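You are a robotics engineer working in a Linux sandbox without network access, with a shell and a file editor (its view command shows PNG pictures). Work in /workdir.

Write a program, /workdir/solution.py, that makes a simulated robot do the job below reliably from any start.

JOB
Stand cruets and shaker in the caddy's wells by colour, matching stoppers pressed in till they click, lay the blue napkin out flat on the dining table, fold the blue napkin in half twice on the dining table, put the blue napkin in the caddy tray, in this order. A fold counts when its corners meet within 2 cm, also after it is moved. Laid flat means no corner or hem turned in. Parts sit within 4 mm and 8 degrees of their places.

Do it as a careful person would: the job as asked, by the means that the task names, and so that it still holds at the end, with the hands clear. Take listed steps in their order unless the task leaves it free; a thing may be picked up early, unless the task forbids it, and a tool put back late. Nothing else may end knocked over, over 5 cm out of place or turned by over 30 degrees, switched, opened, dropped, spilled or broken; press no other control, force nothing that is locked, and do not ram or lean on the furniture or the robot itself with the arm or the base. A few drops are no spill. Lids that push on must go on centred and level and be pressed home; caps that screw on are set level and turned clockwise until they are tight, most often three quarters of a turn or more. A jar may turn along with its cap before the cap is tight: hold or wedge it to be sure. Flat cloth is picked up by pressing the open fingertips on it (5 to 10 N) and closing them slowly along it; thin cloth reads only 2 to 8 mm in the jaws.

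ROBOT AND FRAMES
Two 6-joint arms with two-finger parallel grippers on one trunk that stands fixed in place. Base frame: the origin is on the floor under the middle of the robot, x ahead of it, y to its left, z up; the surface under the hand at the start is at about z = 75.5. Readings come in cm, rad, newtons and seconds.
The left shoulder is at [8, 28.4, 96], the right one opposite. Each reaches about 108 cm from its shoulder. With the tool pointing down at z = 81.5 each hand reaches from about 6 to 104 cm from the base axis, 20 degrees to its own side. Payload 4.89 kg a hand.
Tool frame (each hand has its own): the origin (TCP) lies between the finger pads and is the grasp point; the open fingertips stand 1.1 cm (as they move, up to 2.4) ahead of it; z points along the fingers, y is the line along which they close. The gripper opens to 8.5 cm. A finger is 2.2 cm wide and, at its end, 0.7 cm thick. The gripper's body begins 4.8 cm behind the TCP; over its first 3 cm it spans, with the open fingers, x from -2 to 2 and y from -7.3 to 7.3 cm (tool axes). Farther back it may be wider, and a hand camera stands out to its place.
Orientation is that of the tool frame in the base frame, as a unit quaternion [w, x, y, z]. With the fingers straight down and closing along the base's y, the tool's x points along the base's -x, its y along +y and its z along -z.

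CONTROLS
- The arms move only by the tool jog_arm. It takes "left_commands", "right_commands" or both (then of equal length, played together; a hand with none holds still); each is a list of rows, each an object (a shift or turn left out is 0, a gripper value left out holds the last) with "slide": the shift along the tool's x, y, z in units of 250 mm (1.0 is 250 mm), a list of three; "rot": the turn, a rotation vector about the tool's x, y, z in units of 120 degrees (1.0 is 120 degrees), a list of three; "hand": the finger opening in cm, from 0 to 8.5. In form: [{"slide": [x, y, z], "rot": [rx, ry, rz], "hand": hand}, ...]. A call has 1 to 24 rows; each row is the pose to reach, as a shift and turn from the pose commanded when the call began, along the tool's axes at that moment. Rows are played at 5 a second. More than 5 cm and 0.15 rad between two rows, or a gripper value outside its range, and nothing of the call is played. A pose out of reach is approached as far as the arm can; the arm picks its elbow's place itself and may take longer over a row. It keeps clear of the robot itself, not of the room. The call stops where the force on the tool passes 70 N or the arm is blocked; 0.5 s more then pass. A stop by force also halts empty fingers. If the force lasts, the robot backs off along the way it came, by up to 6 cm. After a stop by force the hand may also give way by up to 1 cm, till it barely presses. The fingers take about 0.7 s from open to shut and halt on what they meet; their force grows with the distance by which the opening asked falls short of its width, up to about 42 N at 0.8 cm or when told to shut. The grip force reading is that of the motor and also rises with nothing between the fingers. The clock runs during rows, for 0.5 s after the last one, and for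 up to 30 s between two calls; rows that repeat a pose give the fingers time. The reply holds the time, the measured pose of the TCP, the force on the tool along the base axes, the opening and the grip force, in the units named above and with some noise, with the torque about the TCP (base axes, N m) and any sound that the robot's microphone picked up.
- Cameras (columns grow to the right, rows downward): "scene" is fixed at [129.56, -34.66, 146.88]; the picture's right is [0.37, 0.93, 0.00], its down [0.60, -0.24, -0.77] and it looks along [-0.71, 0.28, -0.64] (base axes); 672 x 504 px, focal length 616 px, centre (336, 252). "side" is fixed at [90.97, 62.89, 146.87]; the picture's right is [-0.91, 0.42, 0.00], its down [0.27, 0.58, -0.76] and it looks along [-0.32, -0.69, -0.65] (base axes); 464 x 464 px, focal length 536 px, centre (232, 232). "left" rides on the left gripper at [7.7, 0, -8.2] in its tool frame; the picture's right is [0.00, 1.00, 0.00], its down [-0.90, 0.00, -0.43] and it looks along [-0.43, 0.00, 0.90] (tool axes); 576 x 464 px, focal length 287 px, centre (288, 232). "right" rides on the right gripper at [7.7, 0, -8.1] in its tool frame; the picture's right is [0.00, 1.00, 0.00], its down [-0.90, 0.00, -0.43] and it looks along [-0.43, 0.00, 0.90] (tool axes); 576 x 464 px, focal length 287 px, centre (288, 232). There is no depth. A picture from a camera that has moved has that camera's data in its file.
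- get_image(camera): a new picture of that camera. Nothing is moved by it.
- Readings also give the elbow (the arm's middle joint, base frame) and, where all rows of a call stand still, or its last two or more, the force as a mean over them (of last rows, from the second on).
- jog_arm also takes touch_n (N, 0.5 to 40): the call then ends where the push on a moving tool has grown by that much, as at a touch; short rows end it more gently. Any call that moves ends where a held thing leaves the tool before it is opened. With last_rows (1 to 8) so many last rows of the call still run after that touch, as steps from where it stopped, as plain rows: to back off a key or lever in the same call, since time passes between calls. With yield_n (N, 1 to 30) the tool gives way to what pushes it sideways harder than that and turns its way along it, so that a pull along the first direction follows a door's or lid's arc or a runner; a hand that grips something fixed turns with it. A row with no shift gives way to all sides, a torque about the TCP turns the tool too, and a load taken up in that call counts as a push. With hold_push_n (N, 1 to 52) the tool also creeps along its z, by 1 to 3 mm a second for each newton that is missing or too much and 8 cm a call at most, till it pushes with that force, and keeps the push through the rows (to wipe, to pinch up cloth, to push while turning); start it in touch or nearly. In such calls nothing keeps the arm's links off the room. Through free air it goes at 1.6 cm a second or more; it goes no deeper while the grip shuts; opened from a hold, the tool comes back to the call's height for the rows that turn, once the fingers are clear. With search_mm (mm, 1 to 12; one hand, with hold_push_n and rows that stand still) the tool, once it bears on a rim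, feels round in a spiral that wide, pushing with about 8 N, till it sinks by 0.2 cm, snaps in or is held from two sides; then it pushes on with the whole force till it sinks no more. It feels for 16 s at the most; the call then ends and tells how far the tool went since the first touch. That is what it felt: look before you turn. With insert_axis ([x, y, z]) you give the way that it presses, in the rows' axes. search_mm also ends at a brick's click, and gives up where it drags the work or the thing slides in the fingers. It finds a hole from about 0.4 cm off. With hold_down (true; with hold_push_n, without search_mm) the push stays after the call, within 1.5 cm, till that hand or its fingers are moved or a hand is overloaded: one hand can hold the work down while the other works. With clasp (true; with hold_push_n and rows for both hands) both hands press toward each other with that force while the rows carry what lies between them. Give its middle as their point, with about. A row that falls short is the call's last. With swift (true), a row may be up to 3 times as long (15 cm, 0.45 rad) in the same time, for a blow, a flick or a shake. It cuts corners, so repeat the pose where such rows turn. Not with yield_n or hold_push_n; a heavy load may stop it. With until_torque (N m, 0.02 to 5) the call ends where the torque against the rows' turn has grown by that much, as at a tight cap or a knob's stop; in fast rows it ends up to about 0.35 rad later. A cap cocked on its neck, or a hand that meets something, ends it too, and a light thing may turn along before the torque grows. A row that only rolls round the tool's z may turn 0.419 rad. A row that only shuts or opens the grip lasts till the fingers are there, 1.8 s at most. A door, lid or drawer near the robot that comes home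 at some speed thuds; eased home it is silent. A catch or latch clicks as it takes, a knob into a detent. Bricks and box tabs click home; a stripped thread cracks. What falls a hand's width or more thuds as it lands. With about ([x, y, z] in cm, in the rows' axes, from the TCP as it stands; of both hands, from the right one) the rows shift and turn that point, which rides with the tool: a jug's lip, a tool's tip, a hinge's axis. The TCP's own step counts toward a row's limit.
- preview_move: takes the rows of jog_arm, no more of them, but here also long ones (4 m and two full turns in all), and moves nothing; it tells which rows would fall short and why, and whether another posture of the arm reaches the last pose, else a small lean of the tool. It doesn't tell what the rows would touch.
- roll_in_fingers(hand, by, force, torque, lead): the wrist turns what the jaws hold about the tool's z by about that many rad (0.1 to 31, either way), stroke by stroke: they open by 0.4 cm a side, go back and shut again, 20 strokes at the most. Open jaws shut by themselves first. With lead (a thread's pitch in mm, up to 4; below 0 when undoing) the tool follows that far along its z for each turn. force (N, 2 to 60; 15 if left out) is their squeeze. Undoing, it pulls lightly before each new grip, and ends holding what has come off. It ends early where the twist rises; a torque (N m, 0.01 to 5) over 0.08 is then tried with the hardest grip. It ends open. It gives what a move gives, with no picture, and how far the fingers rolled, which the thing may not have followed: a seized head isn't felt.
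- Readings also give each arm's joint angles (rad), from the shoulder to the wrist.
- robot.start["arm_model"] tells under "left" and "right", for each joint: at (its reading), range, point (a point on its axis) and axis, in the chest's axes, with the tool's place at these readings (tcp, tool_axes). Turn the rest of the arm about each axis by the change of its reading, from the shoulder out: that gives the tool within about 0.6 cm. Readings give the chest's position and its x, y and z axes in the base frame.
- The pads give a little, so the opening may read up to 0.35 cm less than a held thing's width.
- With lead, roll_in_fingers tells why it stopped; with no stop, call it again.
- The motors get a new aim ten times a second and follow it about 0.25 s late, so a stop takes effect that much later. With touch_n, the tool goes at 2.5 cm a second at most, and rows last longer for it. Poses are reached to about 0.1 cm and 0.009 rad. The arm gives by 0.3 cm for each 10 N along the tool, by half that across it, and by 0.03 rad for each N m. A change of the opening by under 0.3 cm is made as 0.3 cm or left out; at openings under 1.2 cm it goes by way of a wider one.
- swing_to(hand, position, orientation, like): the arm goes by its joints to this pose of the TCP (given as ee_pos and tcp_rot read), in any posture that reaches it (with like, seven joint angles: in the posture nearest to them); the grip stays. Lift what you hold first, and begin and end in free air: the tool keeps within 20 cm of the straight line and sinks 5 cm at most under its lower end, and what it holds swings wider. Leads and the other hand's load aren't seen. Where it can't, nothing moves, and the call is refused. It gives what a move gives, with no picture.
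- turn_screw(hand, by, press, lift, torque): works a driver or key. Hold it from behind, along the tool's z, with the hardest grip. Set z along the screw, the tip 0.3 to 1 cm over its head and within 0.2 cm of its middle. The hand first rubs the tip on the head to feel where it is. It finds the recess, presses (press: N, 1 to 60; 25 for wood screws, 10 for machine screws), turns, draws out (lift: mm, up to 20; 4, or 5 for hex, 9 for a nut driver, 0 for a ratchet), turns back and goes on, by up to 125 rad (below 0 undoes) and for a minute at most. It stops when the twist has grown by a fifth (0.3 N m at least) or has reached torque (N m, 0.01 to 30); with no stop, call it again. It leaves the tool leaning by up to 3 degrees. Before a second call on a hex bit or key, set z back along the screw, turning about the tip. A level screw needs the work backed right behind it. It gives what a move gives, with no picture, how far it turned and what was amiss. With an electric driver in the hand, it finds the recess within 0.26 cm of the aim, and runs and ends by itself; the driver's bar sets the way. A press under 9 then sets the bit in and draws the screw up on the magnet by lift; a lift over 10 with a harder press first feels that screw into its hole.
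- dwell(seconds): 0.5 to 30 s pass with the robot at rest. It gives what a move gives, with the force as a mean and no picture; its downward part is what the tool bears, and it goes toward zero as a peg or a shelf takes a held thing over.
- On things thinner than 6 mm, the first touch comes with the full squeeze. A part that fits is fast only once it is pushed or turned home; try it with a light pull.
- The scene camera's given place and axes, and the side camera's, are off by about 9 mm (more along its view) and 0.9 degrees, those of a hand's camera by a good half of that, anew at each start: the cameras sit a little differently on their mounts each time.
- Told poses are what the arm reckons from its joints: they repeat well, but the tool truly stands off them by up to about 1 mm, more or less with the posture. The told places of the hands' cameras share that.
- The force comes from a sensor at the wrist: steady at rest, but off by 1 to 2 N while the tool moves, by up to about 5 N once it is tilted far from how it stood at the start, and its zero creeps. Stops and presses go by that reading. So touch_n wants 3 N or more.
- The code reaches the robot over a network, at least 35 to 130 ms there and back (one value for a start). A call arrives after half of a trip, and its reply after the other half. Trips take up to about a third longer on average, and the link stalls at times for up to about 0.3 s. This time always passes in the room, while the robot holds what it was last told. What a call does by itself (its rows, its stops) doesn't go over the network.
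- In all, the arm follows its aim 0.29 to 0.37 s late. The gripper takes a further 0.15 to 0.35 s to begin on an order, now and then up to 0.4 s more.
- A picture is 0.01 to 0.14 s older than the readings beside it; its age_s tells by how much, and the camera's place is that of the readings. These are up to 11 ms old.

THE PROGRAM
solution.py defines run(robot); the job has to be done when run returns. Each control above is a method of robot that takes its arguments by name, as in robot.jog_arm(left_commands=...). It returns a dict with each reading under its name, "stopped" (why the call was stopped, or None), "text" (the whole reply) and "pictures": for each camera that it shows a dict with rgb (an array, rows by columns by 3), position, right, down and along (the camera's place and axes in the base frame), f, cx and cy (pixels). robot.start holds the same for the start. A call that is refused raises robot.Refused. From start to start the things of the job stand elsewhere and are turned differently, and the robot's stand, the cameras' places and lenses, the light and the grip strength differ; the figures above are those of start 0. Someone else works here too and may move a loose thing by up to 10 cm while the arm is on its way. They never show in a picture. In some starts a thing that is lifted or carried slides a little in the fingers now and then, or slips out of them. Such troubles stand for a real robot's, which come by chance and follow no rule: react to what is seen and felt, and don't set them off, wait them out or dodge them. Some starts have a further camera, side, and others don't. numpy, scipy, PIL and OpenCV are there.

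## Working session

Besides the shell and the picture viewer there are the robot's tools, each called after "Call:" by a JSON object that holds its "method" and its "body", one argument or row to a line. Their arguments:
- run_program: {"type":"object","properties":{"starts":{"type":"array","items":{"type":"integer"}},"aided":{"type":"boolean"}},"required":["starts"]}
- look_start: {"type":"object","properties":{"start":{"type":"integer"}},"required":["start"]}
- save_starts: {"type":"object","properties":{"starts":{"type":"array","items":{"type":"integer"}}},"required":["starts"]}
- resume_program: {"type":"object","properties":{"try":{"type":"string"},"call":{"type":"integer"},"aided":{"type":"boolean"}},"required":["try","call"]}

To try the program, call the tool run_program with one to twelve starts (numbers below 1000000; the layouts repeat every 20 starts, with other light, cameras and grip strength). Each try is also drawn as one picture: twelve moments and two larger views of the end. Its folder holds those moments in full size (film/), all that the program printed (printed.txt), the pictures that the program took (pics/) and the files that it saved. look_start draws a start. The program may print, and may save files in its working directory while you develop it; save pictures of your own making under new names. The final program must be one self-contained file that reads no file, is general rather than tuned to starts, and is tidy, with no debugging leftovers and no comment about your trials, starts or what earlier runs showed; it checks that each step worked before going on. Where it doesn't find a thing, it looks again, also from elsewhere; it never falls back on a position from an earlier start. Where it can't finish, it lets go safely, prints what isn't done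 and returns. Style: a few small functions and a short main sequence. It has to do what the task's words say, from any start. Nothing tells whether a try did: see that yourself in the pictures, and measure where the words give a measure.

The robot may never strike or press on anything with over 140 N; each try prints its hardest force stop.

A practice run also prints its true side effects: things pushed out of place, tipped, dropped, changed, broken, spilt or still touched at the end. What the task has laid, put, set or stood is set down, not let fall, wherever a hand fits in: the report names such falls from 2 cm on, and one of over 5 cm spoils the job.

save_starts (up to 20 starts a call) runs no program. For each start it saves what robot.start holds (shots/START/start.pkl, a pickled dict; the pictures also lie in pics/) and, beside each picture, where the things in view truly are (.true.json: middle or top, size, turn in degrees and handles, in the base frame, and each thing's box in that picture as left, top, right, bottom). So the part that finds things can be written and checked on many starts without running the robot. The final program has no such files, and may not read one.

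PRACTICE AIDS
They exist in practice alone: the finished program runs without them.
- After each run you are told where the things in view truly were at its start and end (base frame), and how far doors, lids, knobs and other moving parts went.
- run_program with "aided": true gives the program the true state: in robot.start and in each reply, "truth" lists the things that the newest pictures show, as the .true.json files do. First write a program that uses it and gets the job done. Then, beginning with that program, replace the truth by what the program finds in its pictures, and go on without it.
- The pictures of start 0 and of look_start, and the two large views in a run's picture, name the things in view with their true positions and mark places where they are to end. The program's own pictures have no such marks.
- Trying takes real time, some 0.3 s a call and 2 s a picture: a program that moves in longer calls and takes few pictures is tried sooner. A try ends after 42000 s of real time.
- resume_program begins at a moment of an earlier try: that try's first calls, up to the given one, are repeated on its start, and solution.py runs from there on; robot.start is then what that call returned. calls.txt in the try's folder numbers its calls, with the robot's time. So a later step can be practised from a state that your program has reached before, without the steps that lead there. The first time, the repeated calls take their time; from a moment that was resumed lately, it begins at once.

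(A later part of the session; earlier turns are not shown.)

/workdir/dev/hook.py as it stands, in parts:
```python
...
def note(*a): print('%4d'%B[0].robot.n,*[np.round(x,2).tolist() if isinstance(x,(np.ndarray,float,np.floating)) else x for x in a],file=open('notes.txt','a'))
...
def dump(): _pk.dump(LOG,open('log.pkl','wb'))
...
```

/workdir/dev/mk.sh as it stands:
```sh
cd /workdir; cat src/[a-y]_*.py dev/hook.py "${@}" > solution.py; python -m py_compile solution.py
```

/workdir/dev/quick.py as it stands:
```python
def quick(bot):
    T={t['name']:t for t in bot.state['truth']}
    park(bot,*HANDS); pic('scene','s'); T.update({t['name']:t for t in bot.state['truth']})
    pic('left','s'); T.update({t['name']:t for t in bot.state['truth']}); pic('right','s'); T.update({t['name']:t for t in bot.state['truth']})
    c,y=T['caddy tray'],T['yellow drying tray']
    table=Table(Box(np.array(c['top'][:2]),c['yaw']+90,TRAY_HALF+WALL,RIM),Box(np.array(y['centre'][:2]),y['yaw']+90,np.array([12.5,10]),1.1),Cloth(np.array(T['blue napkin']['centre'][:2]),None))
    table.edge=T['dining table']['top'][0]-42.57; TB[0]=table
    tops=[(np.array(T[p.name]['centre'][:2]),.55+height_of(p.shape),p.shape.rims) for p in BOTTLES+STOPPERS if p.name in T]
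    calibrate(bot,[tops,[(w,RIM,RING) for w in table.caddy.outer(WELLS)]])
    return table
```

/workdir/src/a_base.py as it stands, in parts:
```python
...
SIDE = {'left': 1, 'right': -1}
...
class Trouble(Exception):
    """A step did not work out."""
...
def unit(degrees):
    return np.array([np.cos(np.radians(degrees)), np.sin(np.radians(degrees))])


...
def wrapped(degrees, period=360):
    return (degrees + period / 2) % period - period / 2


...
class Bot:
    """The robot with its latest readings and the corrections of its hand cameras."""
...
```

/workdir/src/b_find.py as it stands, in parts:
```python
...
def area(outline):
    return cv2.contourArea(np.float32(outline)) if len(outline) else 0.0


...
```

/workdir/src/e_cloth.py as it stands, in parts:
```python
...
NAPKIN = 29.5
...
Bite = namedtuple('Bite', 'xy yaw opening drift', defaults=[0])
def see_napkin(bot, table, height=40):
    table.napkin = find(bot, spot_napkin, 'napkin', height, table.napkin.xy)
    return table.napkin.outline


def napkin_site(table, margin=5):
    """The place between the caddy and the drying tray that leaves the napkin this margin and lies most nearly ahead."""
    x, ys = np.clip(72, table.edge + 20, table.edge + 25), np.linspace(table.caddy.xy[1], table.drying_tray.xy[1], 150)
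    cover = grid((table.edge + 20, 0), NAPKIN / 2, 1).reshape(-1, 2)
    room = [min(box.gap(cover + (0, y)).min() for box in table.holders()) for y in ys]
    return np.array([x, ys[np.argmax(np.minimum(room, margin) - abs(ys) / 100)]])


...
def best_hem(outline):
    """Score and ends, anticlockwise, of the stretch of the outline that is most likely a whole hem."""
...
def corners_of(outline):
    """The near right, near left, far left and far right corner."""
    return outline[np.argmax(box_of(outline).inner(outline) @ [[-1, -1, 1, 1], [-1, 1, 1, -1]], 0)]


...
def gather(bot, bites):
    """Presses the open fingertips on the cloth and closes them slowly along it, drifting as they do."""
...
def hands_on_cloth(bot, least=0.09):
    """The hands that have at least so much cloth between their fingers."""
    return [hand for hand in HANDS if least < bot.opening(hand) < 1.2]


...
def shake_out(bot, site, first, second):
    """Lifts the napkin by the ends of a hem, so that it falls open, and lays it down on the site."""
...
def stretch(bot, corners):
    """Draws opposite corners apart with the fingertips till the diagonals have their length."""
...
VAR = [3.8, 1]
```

Call:
{"method": "run_program", "body": {
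  "starts": [0,1,2,3,4,5,6,7,8,9,10,13],
  "aided": true
}}

```text
start 0: the program ran to its end; ended at 263 s after 112 calls; force stops 0; side effects: none; picture: runs/041_start0/film.png
truly, at the start (base frame, cm): table caddy middle [66.0, -36.0, 77.0], turned -90.0 degrees; soy cruet middle [63.3, 21.5, 80.0], turned -90.0 degrees; vinegar cruet middle [70.8, 30.5, 80.0], turned -90.0 degrees; chili cruet middle [70.8, 21.5, 80.0], turned -90.0 degrees; sesame shaker middle [63.3, 30.5, 79.2], turned -90.0 degrees; black stopper middle [55.8, 31.6, 77.0], turned -90.0 degrees; white stopper middle [55.8, 20.6, 77.0], turned -90.0 degrees; red stopper middle [55.8, 26.1, 77.0], turned -90.0 degrees; blue napkin middle [66.5, -2.9, 77.4], its own corners [[57.6, -9.1, 75.7], [60.0, -0.1, 75.6], [64.3, 11.3, 77.3], [77.2, -8.7, 75.6]], 33% lying open; dining table top [85.0, -5.0, 75.5], turned 90.0 degrees; caddy tray top [62.9, -36.0, 76.1], turned -90.0 degrees; yellow drying tray middle [62.8, 26.0, 76.0], turned -90.0 degrees
truly, at the end (base frame, cm): table caddy middle [66.0, -36.0, 77.0], turned -90.0 degrees; soy cruet middle [63.3, 21.5, 80.0], turned -90.0 degrees; vinegar cruet middle [70.8, 30.5, 80.0], turned -90.0 degrees; chili cruet middle [70.8, 21.5, 80.0], turned -90.0 degrees; sesame shaker middle [63.3, 30.5, 79.2], turned -90.0 degrees; black stopper middle [55.8, 31.6, 77.0], turned -90.0 degrees; white stopper middle [55.8, 20.6, 77.0], turned -90.0 degrees; red stopper middle [55.8, 26.1, 77.0], turned -90.0 degrees; blue napkin middle [68.3, -2.9, 75.6], its own corners [[54.1, -18.5, 76.0], [53.1, 11.0, 75.9], [82.4, 12.4, 75.6], [83.3, -16.9, 75.6]], 99% lying open; dining table top [85.0, -5.0, 75.5], turned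 90.0 degrees; caddy tray top [62.9, -36.0, 76.1], turned -90.0 degrees; yellow drying tray middle [62.8, 26.0, 76.0], turned -90.0 degrees

start 1: the program ran to its end; ended at 313 s after 128 calls; force stops 0; side effects: none; picture: runs/041_start1/film.png
truly, at the start (base frame, cm): table caddy middle [66.2, -32.2, 77.0], turned -87.0 degrees; soy cruet middle [66.9, 27.5, 80.0], turned -94.0 degrees; vinegar cruet middle [75.1, 35.9, 80.0], turned -94.0 degrees; chili cruet middle [74.4, 26.9, 80.0], turned -94.0 degrees; sesame shaker middle [67.6, 36.5, 79.2], turned -94.0 degrees; black stopper middle [60.2, 38.0, 77.0], turned -94.0 degrees; white stopper middle [59.4, 27.0, 77.0], turned -94.0 degrees; red stopper middle [59.8, 32.5, 77.0], turned -94.0 degrees; blue napkin middle [66.5, 2.1, 77.4], its own corners [[57.6, -4.1, 75.7], [60.0, 4.9, 75.6], [64.3, 16.3, 77.3], [77.2, -3.7, 75.6]], 33% lying open; dining table top [85.0, 0.0, 75.5], turned 90.0 degrees; caddy tray top [63.1, -32.3, 76.1], turned -87.0 degrees; yellow drying tray middle [66.8, 32.0, 76.0], turned -94.0 degrees
truly, at the end (base frame, cm): table caddy middle [66.2, -32.2, 77.0], turned -87.0 degrees; soy cruet middle [66.9, 27.5, 80.0], turned -94.0 degrees; vinegar cruet middle [75.1, 35.9, 80.0], turned -94.0 degrees; chili cruet middle [74.4, 26.9, 80.0], turned -94.0 degrees; sesame shaker middle [67.6, 36.5, 79.2], turned -94.0 degrees; black stopper middle [60.2, 38.0, 77.0], turned -94.0 degrees; white stopper middle [59.4, 27.0, 77.0], turned -94.0 degrees; red stopper middle [59.8, 32.5, 77.0], turned -94.0 degrees; blue napkin middle [67.9, 1.6, 75.6], its own corners [[53.9, -14.1, 76.1], [52.7, 15.0, 75.6], [81.9, 17.3, 75.6], [83.0, -12.0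, 75.8]], 98% lying open; dining table top [85.0, 0.0, 75.5], turned 90.0 degrees; caddy tray top [63.1, -32.3, 76.1], turned -87.0 degrees; yellow drying tray middle [66.8, 32.0, 76.0], turned -94.0 degrees

start 2: the program ran to its end; ended at 293 s after 124 calls; force stops 0; side effects: none; picture: runs/041_start2/film.png
truly, at the start (base frame, cm): table caddy middle [76.0, -36.0, 77.0], turned -90.0 degrees; soy cruet middle [74.6, 22.7, 80.0], turned -91.0 degrees; vinegar cruet middle [82.2, 31.7, 80.0], turned -91.0 degrees; chili cruet middle [82.1, 22.7, 80.0], turned -91.0 degrees; sesame shaker middle [74.7, 31.7, 79.2], turned -91.0 degrees; black stopper middle [67.2, 32.8, 77.0], turned -91.0 degrees; white stopper middle [67.1, 21.8, 77.0], turned -91.0 degrees; red stopper middle [67.2, 27.3, 77.0], turned -91.0 degrees; blue napkin middle [76.5, -2.9, 77.4], its own corners [[67.6, -9.1, 75.7], [70.0, -0.1, 75.6], [74.3, 11.3, 77.3], [87.2, -8.7, 75.6]], 33% lying open; dining table top [95.0, -5.0, 75.5], turned 90.0 degrees; caddy tray top [72.9, -36.0, 76.1], turned -90.0 degrees; yellow drying tray middle [74.2, 27.2, 76.0], turned -91.0 degrees
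truly, at the end (base frame, cm): table caddy middle [76.0, -36.0, 77.0], turned -90.0 degrees; soy cruet middle [74.6, 22.7, 80.0], turned -91.0 degrees; vinegar cruet middle [82.2, 31.7, 80.0], turned -91.0 degrees; chili cruet middle [82.1, 22.7, 80.0], turned -91.0 degrees; sesame shaker middle [74.7, 31.7, 79.2], turned -91.0 degrees; black stopper middle [67.2, 32.8, 77.0], turned -91.0 degrees; white stopper middle [67.1, 21.8, 77.0], turned -91.0 degrees; red stopper middle [67.2, 27.3, 77.0], turned -91.0 degrees; blue napkin middle [72.6, -1.7, 75.6], its own corners [[58.5, -17.4, 76.0], [57.3, 12.1, 75.9], [86.8, 13.6, 75.8], [87.7, -15.5, 75.8]], 99% lying open; dining table top [95.0, -5.0, 75.5], turned 90.0 degrees; caddy tray top [72.9, -36.0, 76.1], turned -90.0 degrees; yellow drying tray middle [74.2, 27.2, 76.0], turned -91.0 degrees

start 3: the program ran to its end; ended at 337 s after 129 calls; force stops 0; side effects: none; picture: runs/041_start3/film.png
truly, at the start (base frame, cm): table caddy middle [65.7, -36.7, 77.0], turned -91.0 degrees; soy cruet middle [63.9, 22.6, 80.0], turned -102.0 degrees; vinegar cruet middle [73.2, 29.8, 80.0], turned -102.0 degrees; chili cruet middle [71.3, 21.0, 80.0], turned -102.0 degrees; sesame shaker middle [65.8, 31.4, 79.2], turned -102.0 degrees; black stopper middle [58.7, 34.0, 77.0], turned -102.0 degrees; white stopper middle [56.4, 23.2, 77.0], turned -102.0 degrees; red stopper middle [57.6, 28.6, 77.0], turned -102.0 degrees; blue napkin middle [66.5, -2.9, 77.4], its own corners [[57.6, -9.1, 75.7], [60.0, -0.1, 75.6], [64.3, 11.3, 77.3], [77.2, -8.7, 75.6]], 33% lying open; dining table top [85.0, -5.0, 75.5], turned 90.0 degrees; caddy tray top [62.6, -36.6, 76.1], turned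 -91.0 degrees; yellow drying tray middle [64.4, 27.1, 76.0], turned -102.0 degrees
truly, at the end (base frame, cm): table caddy middle [65.7, -36.7, 77.0], turned -91.0 degrees; soy cruet middle [63.9, 22.6, 80.0], turned -102.0 degrees; vinegar cruet middle [73.2, 29.8, 80.0], turned -102.0 degrees; chili cruet middle [71.3, 21.0, 80.0], turned -102.0 degrees; sesame shaker middle [65.8, 31.4, 79.2], turned -102.0 degrees; black stopper middle [58.7, 34.0, 77.0], turned -102.0 degrees; white stopper middle [56.4, 23.2, 77.0], turned -102.0 degrees; red stopper middle [57.6, 28.6, 77.0], turned -102.0 degrees; blue napkin middle [68.3, -4.3, 75.6], its own corners [[53.5, -19.4, 76.0], [53.8, 9.9, 75.9], [83.2, 10.6, 75.8], [82.7, -18.6, 75.8]], 99% lying open; dining table top [85.0, -5.0, 75.5], turned 90.0 degrees; caddy tray top [62.6, -36.6, 76.1], turned -91.0 degrees; yellow drying tray middle [64.4, 27.1, 76.0], turned -102.0 degrees

start 4: the program ran to its end; ended at 257 s after 109 calls; force stops 0; side effects: none; picture: runs/041_start4/film.png
truly, at the start (base frame, cm): table caddy middle [65.8, -36.9, 77.0], turned -92.0 degrees; soy cruet middle [65.0, 22.8, 80.0], turned -93.0 degrees; vinegar cruet middle [72.9, 31.5, 80.0], turned -93.0 degrees; chili cruet middle [72.5, 22.5, 80.0], turned -93.0 degrees; sesame shaker middle [65.4, 31.8, 79.2], turned -93.0 degrees; black stopper middle [57.9, 33.2, 77.0], turned -93.0 degrees; white stopper middle [57.4, 22.2, 77.0], turned -93.0 degrees; red stopper middle [57.7, 27.7, 77.0], turned -93.0 degrees; blue napkin middle [66.5, -2.9, 77.4], its own corners [[57.6, -9.1, 75.7], [60.0, -0.1, 75.6], [64.3, 11.3, 77.3], [77.2, -8.7, 75.6]], 33% lying open; dining table top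 [85.0, -5.0, 75.5], turned 90.0 degrees; caddy tray top [62.7, -36.8, 76.1], turned -92.0 degrees; yellow drying tray middle [64.7, 27.4, 76.0], turned -93.0 degrees
truly, at the end (base frame, cm): table caddy middle [65.8, -36.9, 77.0], turned -92.0 degrees; soy cruet middle [65.0, 22.8, 80.0], turned -93.0 degrees; vinegar cruet middle [72.9, 31.5, 80.0], turned -93.0 degrees; chili cruet middle [72.5, 22.5, 80.0], turned -93.0 degrees; sesame shaker middle [65.4, 31.8, 79.2], turned -93.0 degrees; black stopper middle [57.9, 33.2, 77.0], turned -93.0 degrees; white stopper middle [57.4, 22.2, 77.0], turned -93.0 degrees; red stopper middle [57.7, 27.7, 77.0], turned -93.0 degrees; blue napkin middle [69.2, -6.8, 75.7], its own corners [[54.8, -20.0, 75.6], [54.9, 8.4, 75.6], [82.8, 5.4, 75.6], [80.7, -19.5, 75.7]], 90% lying open; dining table top [85.0, -5.0, 75.5], turned 90.0 degrees; caddy tray top [62.7, -36.8, 76.1], turned -92.0 degrees; yellow drying tray middle [64.7, 27.4, 76.0], turned -93.0 degrees

start 5: the program ran to its end; ended at 322 s after 127 calls; force stops 0; side effects: none; picture: runs/041_start5/film.png
truly, at the start (base frame, cm): table caddy middle [64.9, -42.2, 77.0], turned -93.0 degrees; soy cruet middle [63.0, 17.6, 80.0], turned -96.0 degrees; vinegar cruet middle [71.4, 25.8, 80.0], turned -96.0 degrees; chili cruet middle [70.5, 16.9, 80.0], turned -96.0 degrees; sesame shaker middle [63.9, 26.6, 79.2], turned -96.0 degrees; black stopper middle [56.5, 28.3, 77.0], turned -96.0 degrees; white stopper middle [55.4, 17.4, 77.0], turned -96.0 degrees; red stopper middle [56.0, 22.9, 77.0], turned -96.0 degrees; blue napkin middle [66.5, -7.9, 77.4], its own corners [[57.6, -14.1, 75.7], [60.0, -5.1, 75.6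], [64.3, 6.3, 77.3], [77.2, -13.7, 75.6]], 33% lying open; dining table top [85.0, -10.0, 75.5], turned 90.0 degrees; caddy tray top [61.8, -42.1, 76.1], turned -93.0 degrees; yellow drying tray middle [62.9, 22.2, 76.0], turned -96.0 degrees
truly, at the end (base frame, cm): table caddy middle [64.9, -42.2, 77.0], turned -93.0 degrees; soy cruet middle [63.0, 17.6, 80.0], turned -96.0 degrees; vinegar cruet middle [71.4, 25.8, 80.0], turned -96.0 degrees; chili cruet middle [70.5, 16.9, 80.0], turned -96.0 degrees; sesame shaker middle [63.9, 26.6, 79.2], turned -96.0 degrees; black stopper middle [56.5, 28.3, 77.0], turned -96.0 degrees; white stopper middle [55.4, 17.4, 77.0], turned -96.0 degrees; red stopper middle [56.0, 22.9, 77.0], turned -96.0 degrees; blue napkin middle [68.7, -8.3, 75.6], its own corners [[54.3, -23.6, 75.9], [53.9, 5.8, 75.7], [83.0, 6.8, 75.6], [83.6, -22.6, 75.8]], 100% lying open; dining table top [85.0, -10.0, 75.5], turned 90.0 degrees; caddy tray top [61.8, -42.1, 76.1], turned -93.0 degrees; yellow drying tray middle [62.9, 22.2, 76.0], turned -96.0 degrees

start 6: the program ran to its end; ended at 303 s after 124 calls; force stops 0; side effects: none; picture: runs/041_start6/film.png
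truly, at the start (base frame, cm): table caddy middle [65.4, -36.8, 77.0], turned -88.0 degrees; soy cruet middle [66.0, 21.6, 80.0], turned -77.0 degrees; vinegar cruet middle [71.4, 32.0, 80.0], turned -77.0 degrees; chili cruet middle [73.4, 23.2, 80.0], turned -77.0 degrees; sesame shaker middle [64.1, 30.3, 79.2], turned -77.0 degrees; black stopper middle [56.5, 29.7, 77.0], turned -77.0 degrees; white stopper middle [58.9, 18.9, 77.0], turned -77.0 degrees; red stopper middle [57.7, 24.3, 77.0], turned -77.0 degrees; blue napkin middle [66.5, -2.9, 77.4], its own corners [[57.6, -9.1, 75.7], [60.0, -0.1, 75.6], [64.3, 11.3, 77.3], [77.2, -8.7, 75.6]], 33% lying open; dining table top [85.0, -5.0, 75.5], turned 90.0 degrees; caddy tray top [62.3, -36.9, 76.1], turned -88.0 degrees; yellow drying tray middle [64.6, 25.8, 76.0], turned -77.0 degrees
truly, at the end (base frame, cm): table caddy middle [65.4, -36.8, 77.0], turned -88.0 degrees; soy cruet middle [66.0, 21.6, 80.0], turned -77.0 degrees; vinegar cruet middle [71.4, 32.0, 80.0], turned -77.0 degrees; chili cruet middle [73.4, 23.2, 80.0], turned -77.0 degrees; sesame shaker middle [64.1, 30.3, 79.2], turned -77.0 degrees; black stopper middle [56.5, 29.7, 77.0], turned -77.0 degrees; white stopper middle [58.9, 18.9, 77.0], turned -77.0 degrees; red stopper middle [57.7, 24.3, 77.0], turned -77.0 degrees; blue napkin middle [68.3, -5.4, 75.6], its own corners [[53.7, -20.5, 75.6], [53.5, 9.0, 75.7], [82.8, 9.7, 75.8], [82.9, -19.9, 75.6]], 99% lying open; dining table top [85.0, -5.0, 75.5], turned 90.0 degrees; caddy tray top [62.3, -36.9, 76.1], turned -88.0 degrees; yellow drying tray middle [64.6, 25.8, 76.0], turned -77.0 degrees

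start 7: the program ran to its end; ended at 178 s after 78 calls; force stops 0; side effects: blue napkin is still touched; picture: runs/041_start7/film.png
truly, at the start (base frame, cm): table caddy middle [69.8, -31.9, 77.0], turned -91.0 degrees; soy cruet middle [71.5, 26.7, 80.0], turned -86.0 degrees; vinegar cruet middle [78.4, 36.2, 80.0], turned -86.0 degrees; chili cruet middle [79.0, 27.2, 80.0], turned -86.0 degrees; sesame shaker middle [70.9, 35.7, 79.2], turned -86.0 degrees; black stopper middle [63.3, 36.2, 77.0], turned -86.0 degrees; white stopper middle [64.1, 25.2, 77.0], turned -86.0 degrees; red stopper middle [63.7, 30.7, 77.0], turned -86.0 degrees; blue napkin middle [71.5, 2.1, 77.4], its own corners [[62.6, -4.1, 75.7], [65.0, 4.9, 75.6], [69.3, 16.3, 77.3], [82.2, -3.7, 75.6]], 33% lying open; dining table top [90.0, 0.0, 75.5], turned 90.0 degrees; caddy tray top [66.7, -31.9, 76.1], turned -91.0 degrees; yellow drying tray middle [70.7, 31.2, 76.0], turned -86.0 degrees
truly, at the end (base frame, cm): table caddy middle [69.8, -31.9, 77.0], turned -91.0 degrees; soy cruet middle [71.5, 26.7, 80.0], turned -86.0 degrees; vinegar cruet middle [78.4, 36.2, 80.0], turned -86.0 degrees; chili cruet middle [79.0, 27.2, 80.0], turned -86.0 degrees; sesame shaker middle [70.9, 35.7, 79.2], turned -86.0 degrees; black stopper middle [63.3, 36.2, 77.0], turned -86.0 degrees; white stopper middle [64.1, 25.2, 77.0], turned -86.0 degrees; red stopper middle [63.7, 30.7, 77.0], turned -86.0 degrees; blue napkin middle [72.4, 3.9, 76.2], its own corners [[61.0, -10.1, 76.4], [62.1, 6.9, 75.6], [82.7, 15.8, 75.6], [84.5, -5.8, 75.8]], 69% lying open; dining table top [90.0, 0.0, 75.5], turned 90.0 degrees; caddy tray top [66.7, -31.9, 76.1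], turned -91.0 degrees; yellow drying tray middle [70.7, 31.2, 76.0], turned -86.0 degrees

start 8: the program ran to its end; ended at 317 s after 124 calls; force stops 0; side effects: none; picture: runs/041_start8/film.png
truly, at the start (base frame, cm): table caddy middle [76.0, -41.0, 77.0], turned -90.0 degrees; soy cruet middle [76.2, 16.9, 80.0], turned -94.0 degrees; vinegar cruet middle [84.3, 25.4, 80.0], turned -94.0 degrees; chili cruet middle [83.7, 16.4, 80.0], turned -94.0 degrees; sesame shaker middle [76.8, 25.9, 79.2], turned -94.0 degrees; black stopper middle [69.3, 27.3, 77.0], turned -94.0 degrees; white stopper middle [68.7, 16.4, 77.0], turned -94.0 degrees; red stopper middle [69.0, 21.9, 77.0], turned -94.0 degrees; blue napkin middle [76.5, -7.9, 77.4], its own corners [[67.6, -14.1, 75.7], [70.0, -5.1, 75.6], [74.3, 6.3, 77.3], [87.2, -13.7, 75.6]], 33% lying open; dining table top [95.0, -10.0, 75.5], turned 90.0 degrees; caddy tray top [72.9, -41.0, 76.1], turned -90.0 degrees; yellow drying tray middle [76.0, 21.4, 76.0], turned -94.0 degrees
truly, at the end (base frame, cm): table caddy middle [76.0, -41.0, 77.0], turned -90.0 degrees; soy cruet middle [76.2, 16.9, 80.0], turned -94.0 degrees; vinegar cruet middle [84.3, 25.4, 80.0], turned -94.0 degrees; chili cruet middle [83.7, 16.4, 80.0], turned -94.0 degrees; sesame shaker middle [76.8, 25.9, 79.2], turned -94.0 degrees; black stopper middle [69.3, 27.3, 77.0], turned -94.0 degrees; white stopper middle [68.7, 16.4, 77.0], turned -94.0 degrees; red stopper middle [69.0, 21.9, 77.0], turned -94.0 degrees; blue napkin middle [72.4, -9.1, 75.6], its own corners [[57.6, -23.8, 75.9], [57.7, 5.8, 75.7], [87.0, 5.0, 75.6], [87.0, -23.9, 75.7]], 100% lying open; dining table top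 [95.0, -10.0, 75.5], turned 90.0 degrees; caddy tray top [72.9, -41.0, 76.1], turned -90.0 degrees; yellow drying tray middle [76.0, 21.4, 76.0], turned -94.0 degrees

start 9: the program ran to its end; ended at 245 s after 103 calls; force stops 0; side effects: none; picture: runs/041_start9/film.png
truly, at the start (base frame, cm): table caddy middle [64.9, -46.1, 77.0], turned -90.0 degrees; soy cruet middle [65.6, 12.5, 80.0], turned -87.0 degrees; vinegar cruet middle [72.7, 21.9, 80.0], turned -87.0 degrees; chili cruet middle [73.1, 12.9, 80.0], turned -87.0 degrees; sesame shaker middle [65.2, 21.5, 79.2], turned -87.0 degrees; black stopper middle [57.6, 22.1, 77.0], turned -87.0 degrees; white stopper middle [58.2, 11.1, 77.0], turned -87.0 degrees; red stopper middle [57.9, 16.6, 77.0], turned -87.0 degrees; blue napkin middle [66.5, -12.9, 77.4], its own corners [[57.6, -19.1, 75.7], [60.0, -10.1, 75.6], [64.3, 1.3, 77.3], [77.2, -18.7, 75.6]], 33% lying open; dining table top [85.0, -15.0, 75.5], turned 90.0 degrees; caddy tray top [61.8, -46.1, 76.1], turned -90.0 degrees; yellow drying tray middle [64.9, 17.0, 76.0], turned -87.0 degrees
truly, at the end (base frame, cm): table caddy middle [64.9, -46.1, 77.0], turned -90.0 degrees; soy cruet middle [65.6, 12.5, 80.0], turned -87.0 degrees; vinegar cruet middle [72.7, 21.9, 80.0], turned -87.0 degrees; chili cruet middle [73.1, 12.9, 80.0], turned -87.0 degrees; sesame shaker middle [65.2, 21.5, 79.2], turned -87.0 degrees; black stopper middle [57.6, 22.1, 77.0], turned -87.0 degrees; white stopper middle [58.2, 11.1, 77.0], turned -87.0 degrees; red stopper middle [57.9, 16.6, 77.0], turned -87.0 degrees; blue napkin middle [68.3, -8.7, 75.9], its own corners [[56.3, -24.6, 75.9], [58.2, -0.3,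 75.6], [73.2, 0.2, 75.6], [83.6, -18.6, 77.0]], 77% lying open; dining table top [85.0, -15.0, 75.5], turned 90.0 degrees; caddy tray top [61.8, -46.1, 76.1], turned -90.0 degrees; yellow drying tray middle [64.9, 17.0, 76.0], turned -87.0 degrees

start 10: the program ran to its end; ended at 49 s after 27 calls; force stops 0; side effects: blue napkin is still touched; picture: runs/041_start10/film.png
truly, at the start (base frame, cm): table caddy middle [65.6, -37.1, 77.0], turned -93.0 degrees; soy cruet middle [62.7, 21.8, 80.0], turned -93.0 degrees; vinegar cruet middle [70.7, 30.4, 80.0], turned -93.0 degrees; chili cruet middle [70.2, 21.4, 80.0], turned -93.0 degrees; sesame shaker middle [63.2, 30.8, 79.2], turned -93.0 degrees; black stopper middle [55.8, 32.2, 77.0], turned -93.0 degrees; white stopper middle [55.2, 21.3, 77.0], turned -93.0 degrees; red stopper middle [55.5, 26.7, 77.0], turned -93.0 degrees; blue napkin middle [66.5, -2.9, 77.4], its own corners [[57.6, -9.1, 75.7], [60.0, -0.1, 75.6], [64.3, 11.3, 77.3], [77.2, -8.7, 75.6]], 33% lying open; dining table top [85.0, -5.0, 75.5], turned 90.0 degrees; caddy tray top [62.5, -37.0, 76.1], turned -93.0 degrees; yellow drying tray middle [62.5, 26.3, 76.0], turned -93.0 degrees
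truly, at the end (base frame, cm): table caddy middle [65.6, -37.1, 77.0], turned -93.0 degrees; soy cruet middle [62.7, 21.8, 80.0], turned -93.0 degrees; vinegar cruet middle [70.7, 30.4, 80.0], turned -93.0 degrees; chili cruet middle [70.2, 21.4, 80.0], turned -93.0 degrees; sesame shaker middle [63.2, 30.8, 79.2], turned -93.0 degrees; black stopper middle [55.8, 32.2, 77.0], turned -93.0 degrees; white stopper middle [55.2, 21.3, 77.0], turned -93.0 degrees; red stopper middle [55.5, 26.7, 77.0], turned -93.0 degrees; blue napkin middle [66.6, -3.0, 77.7], its own corners [[57.5, -9.4, 75.6], [59.8, -0.3, 75.6], [65.4, 12.0, 75.6], [75.7, -4.6, 79.9]], 32% lying open; dining table top [85.0, -5.0, 75.5], turned 90.0 degrees; caddy tray top [62.5, -37.0, 76.1], turned -93.0 degrees; yellow drying tray middle [62.5, 26.3, 76.0], turned -93.0 degrees

start 13: the program ran to its end; ended at 185 s after 79 calls; force stops 0; side effects: blue napkin is still touched; picture: runs/041_start13/film.png
truly, at the start (base frame, cm): table caddy middle [64.7, -46.7, 77.0], turned -91.0 degrees; soy cruet middle [65.7, 12.1, 80.0], turned -94.0 degrees; vinegar cruet middle [73.7, 20.6, 80.0], turned -94.0 degrees; chili cruet middle [73.2, 11.6, 80.0], turned -94.0 degrees; sesame shaker middle [66.2, 21.0, 79.2], turned -94.0 degrees; black stopper middle [58.8, 22.5, 77.0], turned -94.0 degrees; white stopper middle [58.1, 11.5, 77.0], turned -94.0 degrees; red stopper middle [58.5, 17.0, 77.0], turned -94.0 degrees; blue napkin middle [66.5, -12.8, 77.4], its own corners [[57.6, -19.1, 75.7], [60.0, -10.1, 75.6], [64.3, 1.4, 77.3], [77.2, -18.6, 75.6]], 33% lying open; dining table top [85.0, -15.0, 75.5], turned 90.0 degrees; caddy tray top [61.6,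 -46.6, 76.1], turned -91.0 degrees; yellow drying tray middle [65.5, 16.6, 76.0], turned -94.0 degrees
truly, at the end (base frame, cm): table caddy middle [64.7, -46.7, 77.0], turned -91.0 degrees; soy cruet middle [65.7, 12.1, 80.0], turned -94.0 degrees; vinegar cruet middle [73.7, 20.6, 80.0], turned -94.0 degrees; chili cruet middle [73.2, 11.6, 80.0], turned -94.0 degrees; sesame shaker middle [66.2, 21.0, 79.2], turned -94.0 degrees; black stopper middle [58.8, 22.5, 77.0], turned -94.0 degrees; white stopper middle [58.1, 11.5, 77.0], turned -94.0 degrees; red stopper middle [58.5, 17.0, 77.0], turned -94.0 degrees; blue napkin middle [77.1, -5.0, 93.7], its own corners [[69.3, -7.5, 88.6], [76.3, -5.4, 104.2], [74.9, -1.8, 85.1], [79.4, -5.5, 77.0]], 14% lying open; dining table top [85.0, -15.0, 75.5], turned 90.0 degrees; caddy tray top [61.6, -46.6, 76.1], turned -91.0 degrees; yellow drying tray middle [65.5, 16.6, 76.0], turned -94.0 degrees
```

```bash
cd /workdir/dev; cat > ng.sh <<'E'
r=$1; shift
for s in "$@"; do echo "$s: $(grep -E 'VAR|gather|taut|TROUBLE|nap t|UNRAV' /workdir/runs/${r}_start$s/notes.txt | sed -E 's/^ *[0-9]+ +//; s/ +/ /g; s/VAR/\n   V/; s/nap t [0-9]+ area ([0-9.]+) flaw ([0-9.]+).*/A\1:\2/; s/, \[[0-9. ,-]*\],//g; s/TROUBLE stopped in row/SLIP/; s/: the held.*//; s/gather //' | tr '\n' ' ' | sed "s/[][(),']//g; s/  */ /g; s/ V/\n   V/g")"; done
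E
sh ng.sh 041 0 3 4 8 9 13 1 2 5 6 7 10
```

```text
0: 
   V 3.8 0 A0.33:10.36 r 0.36 l 0.53 taut 15.87 A0.73:4.24
   V 3.8 1 A0.73:4.23 l 0.36 r 0.0 r 0.2 taut 19.94 A0.81:3.82
   V 3.3 1 A0.81:3.9 l 0.2 r 0.0 r 0.2 taut 21.58 A0.94:1.24 A0.99:0.55 
3: 
   V 3.8 0 A0.33:10.36 r 0.2 l 0.09 l 0.48 taut 23.73 A0.96:1.45
   V 3.8 1 A0.99:0.56 l 0.2 r 0.09 r 0.71 taut 23.4 A0.98:0.83
   V 3.3 1 A1.0:0.45 l 0.2 r 0.0 r 0.44 taut 22.93 A0.93:1.28 A0.98:1.04 
4: 
   V 3.8 0 A0.33:10.28 r 0.23 l 0.36 taut 16.55 A0.66:5.06
   V 3.8 1 A0.66:5.06 l 0.4 r 0.0 r 0.33 taut 17.43 A0.77:5.49
   V 3.3 1 A0.77:5.52 r 0.44 l 0.33 taut 19.81 A0.91:3.16 A0.9:2.49 
8: 
   V 3.8 0 A0.33:10.36 r 0.19 l 0.28 taut 16.42 A0.78:4.4
   V 3.8 1 A0.78:4.49 l 0.25 r 0.15 r 0.25 taut 23.12 A0.97:1.04
   V 3.3 1 A0.98:0.64 l 0.25 r 0.15 r 0.25 taut 23.64 A0.95:1.27 A0.99:0.8 
9: 
   V 3.8 0 A0.33:10.32 r 0.2 l 0.27 taut 16.37 A0.74:3.74
   V 3.8 1 A0.74:3.72 l 0.27 r 0.17 r 0.31 l 0.24 taut 18.74 A0.73:4.27
   V 3.3 1 A0.73:4.23 l 0.24 r 0.0 r 0.75 taut 19.1 A0.77:4.36 A0.77:4.36 
13: 
   V 3.8 0 A0.33:10.26 r 0.25 l 0.78 taut 16.32 A0.7:4.25
   V 3.8 1 A0.7:4.34 l 0.25 r 0.09 r 0.25 taut 16.54 A0.73:5.91
   V 3.3 1 A0.73:5.9 l 0.43 r 0.19 TROUBLE the napkin slipped 
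1: 
   V 3.8 1 A0.33:10.33 r 0.39 l 0.21 taut 15.55 A0.77:4.92
   V 3.8 1 A0.77:4.97 l 0.37 r 0.16 r 0.37 taut 24.15 A0.96:1.43
   V 3.3 1 A1.0:0.48 l 0.16 r 0.12 l 0.16 r 0.21 l 0.21 taut 23.04 A0.93:2.14 A0.97:1.08 
2: 
   V 3.8 1 A0.33:10.29 r 0.19 l 0.35 taut 15.14 A0.78:4.58
   V 3.8 1 A0.78:4.49 l 0.19 r 0.08 r 0.19 taut 22.22 A0.95:1.24
   V 3.3 1 A0.99:0.72 l 0.19 r 0.0 r 0.29 taut 22.9 A0.93:1.51 A0.99:0.61 
5: 
   V 3.8 1 A0.33:10.27 r 0.21 l 0.29 taut 17.49 A0.84:3.8
   V 3.8 1 A0.84:3.83 l 0.23 r 0.13 r 0.23 taut 22.29 A0.96:1.91
   V 3.3 1 A1.0:0.49 l 0.23 r 0.0 r 0.23 l 0.23 taut 23.74 A0.99:0.59 A0.99:0.53 
6: 
   V 3.8 1 A0.33:10.25 r 0.25 l 0.0 l 0.21 taut 23.89 A0.96:1.65
   V 3.8 1 A1.01:0.57 l 0.21 r 0.0 r 0.29 taut 22.42 A1.01:0.55
   V 3.3 1 A1.01:0.58 l 0.21 r 0.15 r 0.25 taut 22.94 A1.0:0.61 A1.0:0.47 
7: 
   V 3.8 1 A0.33:10.35 r 0.24 l 0.63 taut 15.31 A0.68:5.48
   V 3.8 1 A0.68:5.08 l 0.21 r 0.0 r 0.36 taut 18.24 A0.74:5.86
   V 3.3 1 A0.74:5.84 r 0.15 l 0.24 TROUBLE an arm did not get to where it was sent 
10: 
   V 3.8 1 A0.33:10.32 r 0.29 l 0.52 SLIP 4 left hand 
```

```bash
cd /workdir/dev; cat > x_gather.py <<'E'
MODE=['']
def take_corners(bot, corners, outward):
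    yaws, missed = {}, list(corners); ahead=1 if abs(outward['left'])<90 else -1
    for k in range(3):
        bites = {}
        for hand in missed:
            _, tip, inward = corners[hand]; m=MODE[0][hand=='right']
            if k: m='XD'[(k+(m=='D'))%2]
            a,b,phi,drift={'D':(3.2,0,0,0),'X':(3.3,0,90,0),'H':(2.0,1.7,45*SIDE[hand]*ahead,1),'P':(2.0,1.7,-45*SIDE[hand]*ahead,0)}[m]
            turn = np.clip(wrapped(outward[hand] + 180 - inward), -90, 90)
            yaws[hand] = wrapped(inward + 90+phi + turn / 2, 180) + turn / 2
            bites[hand] = Bite(tip + a * unit(inward)+b*unit(inward+phi), yaws[hand] - turn, 4, drift * unit(inward+phi))
            WAY[hand]=unit(outward[hand]+(phi if m in 'HP' else 0))
        gather(bot, bites)
        missed = [hand for hand in corners if hand not in hands_on_cloth(bot, 0.175)]
        if not missed:
            return yaws
    raise Trouble('a corner was not picked up')
WAY={}
_sb=spread_back
def spread_back(bot,ways): _sb(bot,WAY)
def run(robot):
    bot=Bot(robot)
    k=int(bot.robot.start['left_ee_pos'][0]*100+bot.robot.start['right_ee_pos'][1]*100)%2
    try:
        table=quick(bot)
        for n,v in enumerate((('XD','HH','PP'),('HH','PP','HH'))[k]):
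            MODE[0]=v; note('VAR',v)
            o=see_napkin(bot,table); sc,*hem=best_hem(o)
            if sc<0.03: break
            shake_out(bot,napkin_site(table),*hem)
            o=see_napkin(bot,table)
            if area(o)>.85*NAPKIN**2: stretch(bot,corners_of(o))
        see_napkin(bot,table)
    except Trouble: pass
    finally: dump()
E
sh mk.sh dev/quick.py dev/x_gather.py
```

```text
(no output)
```

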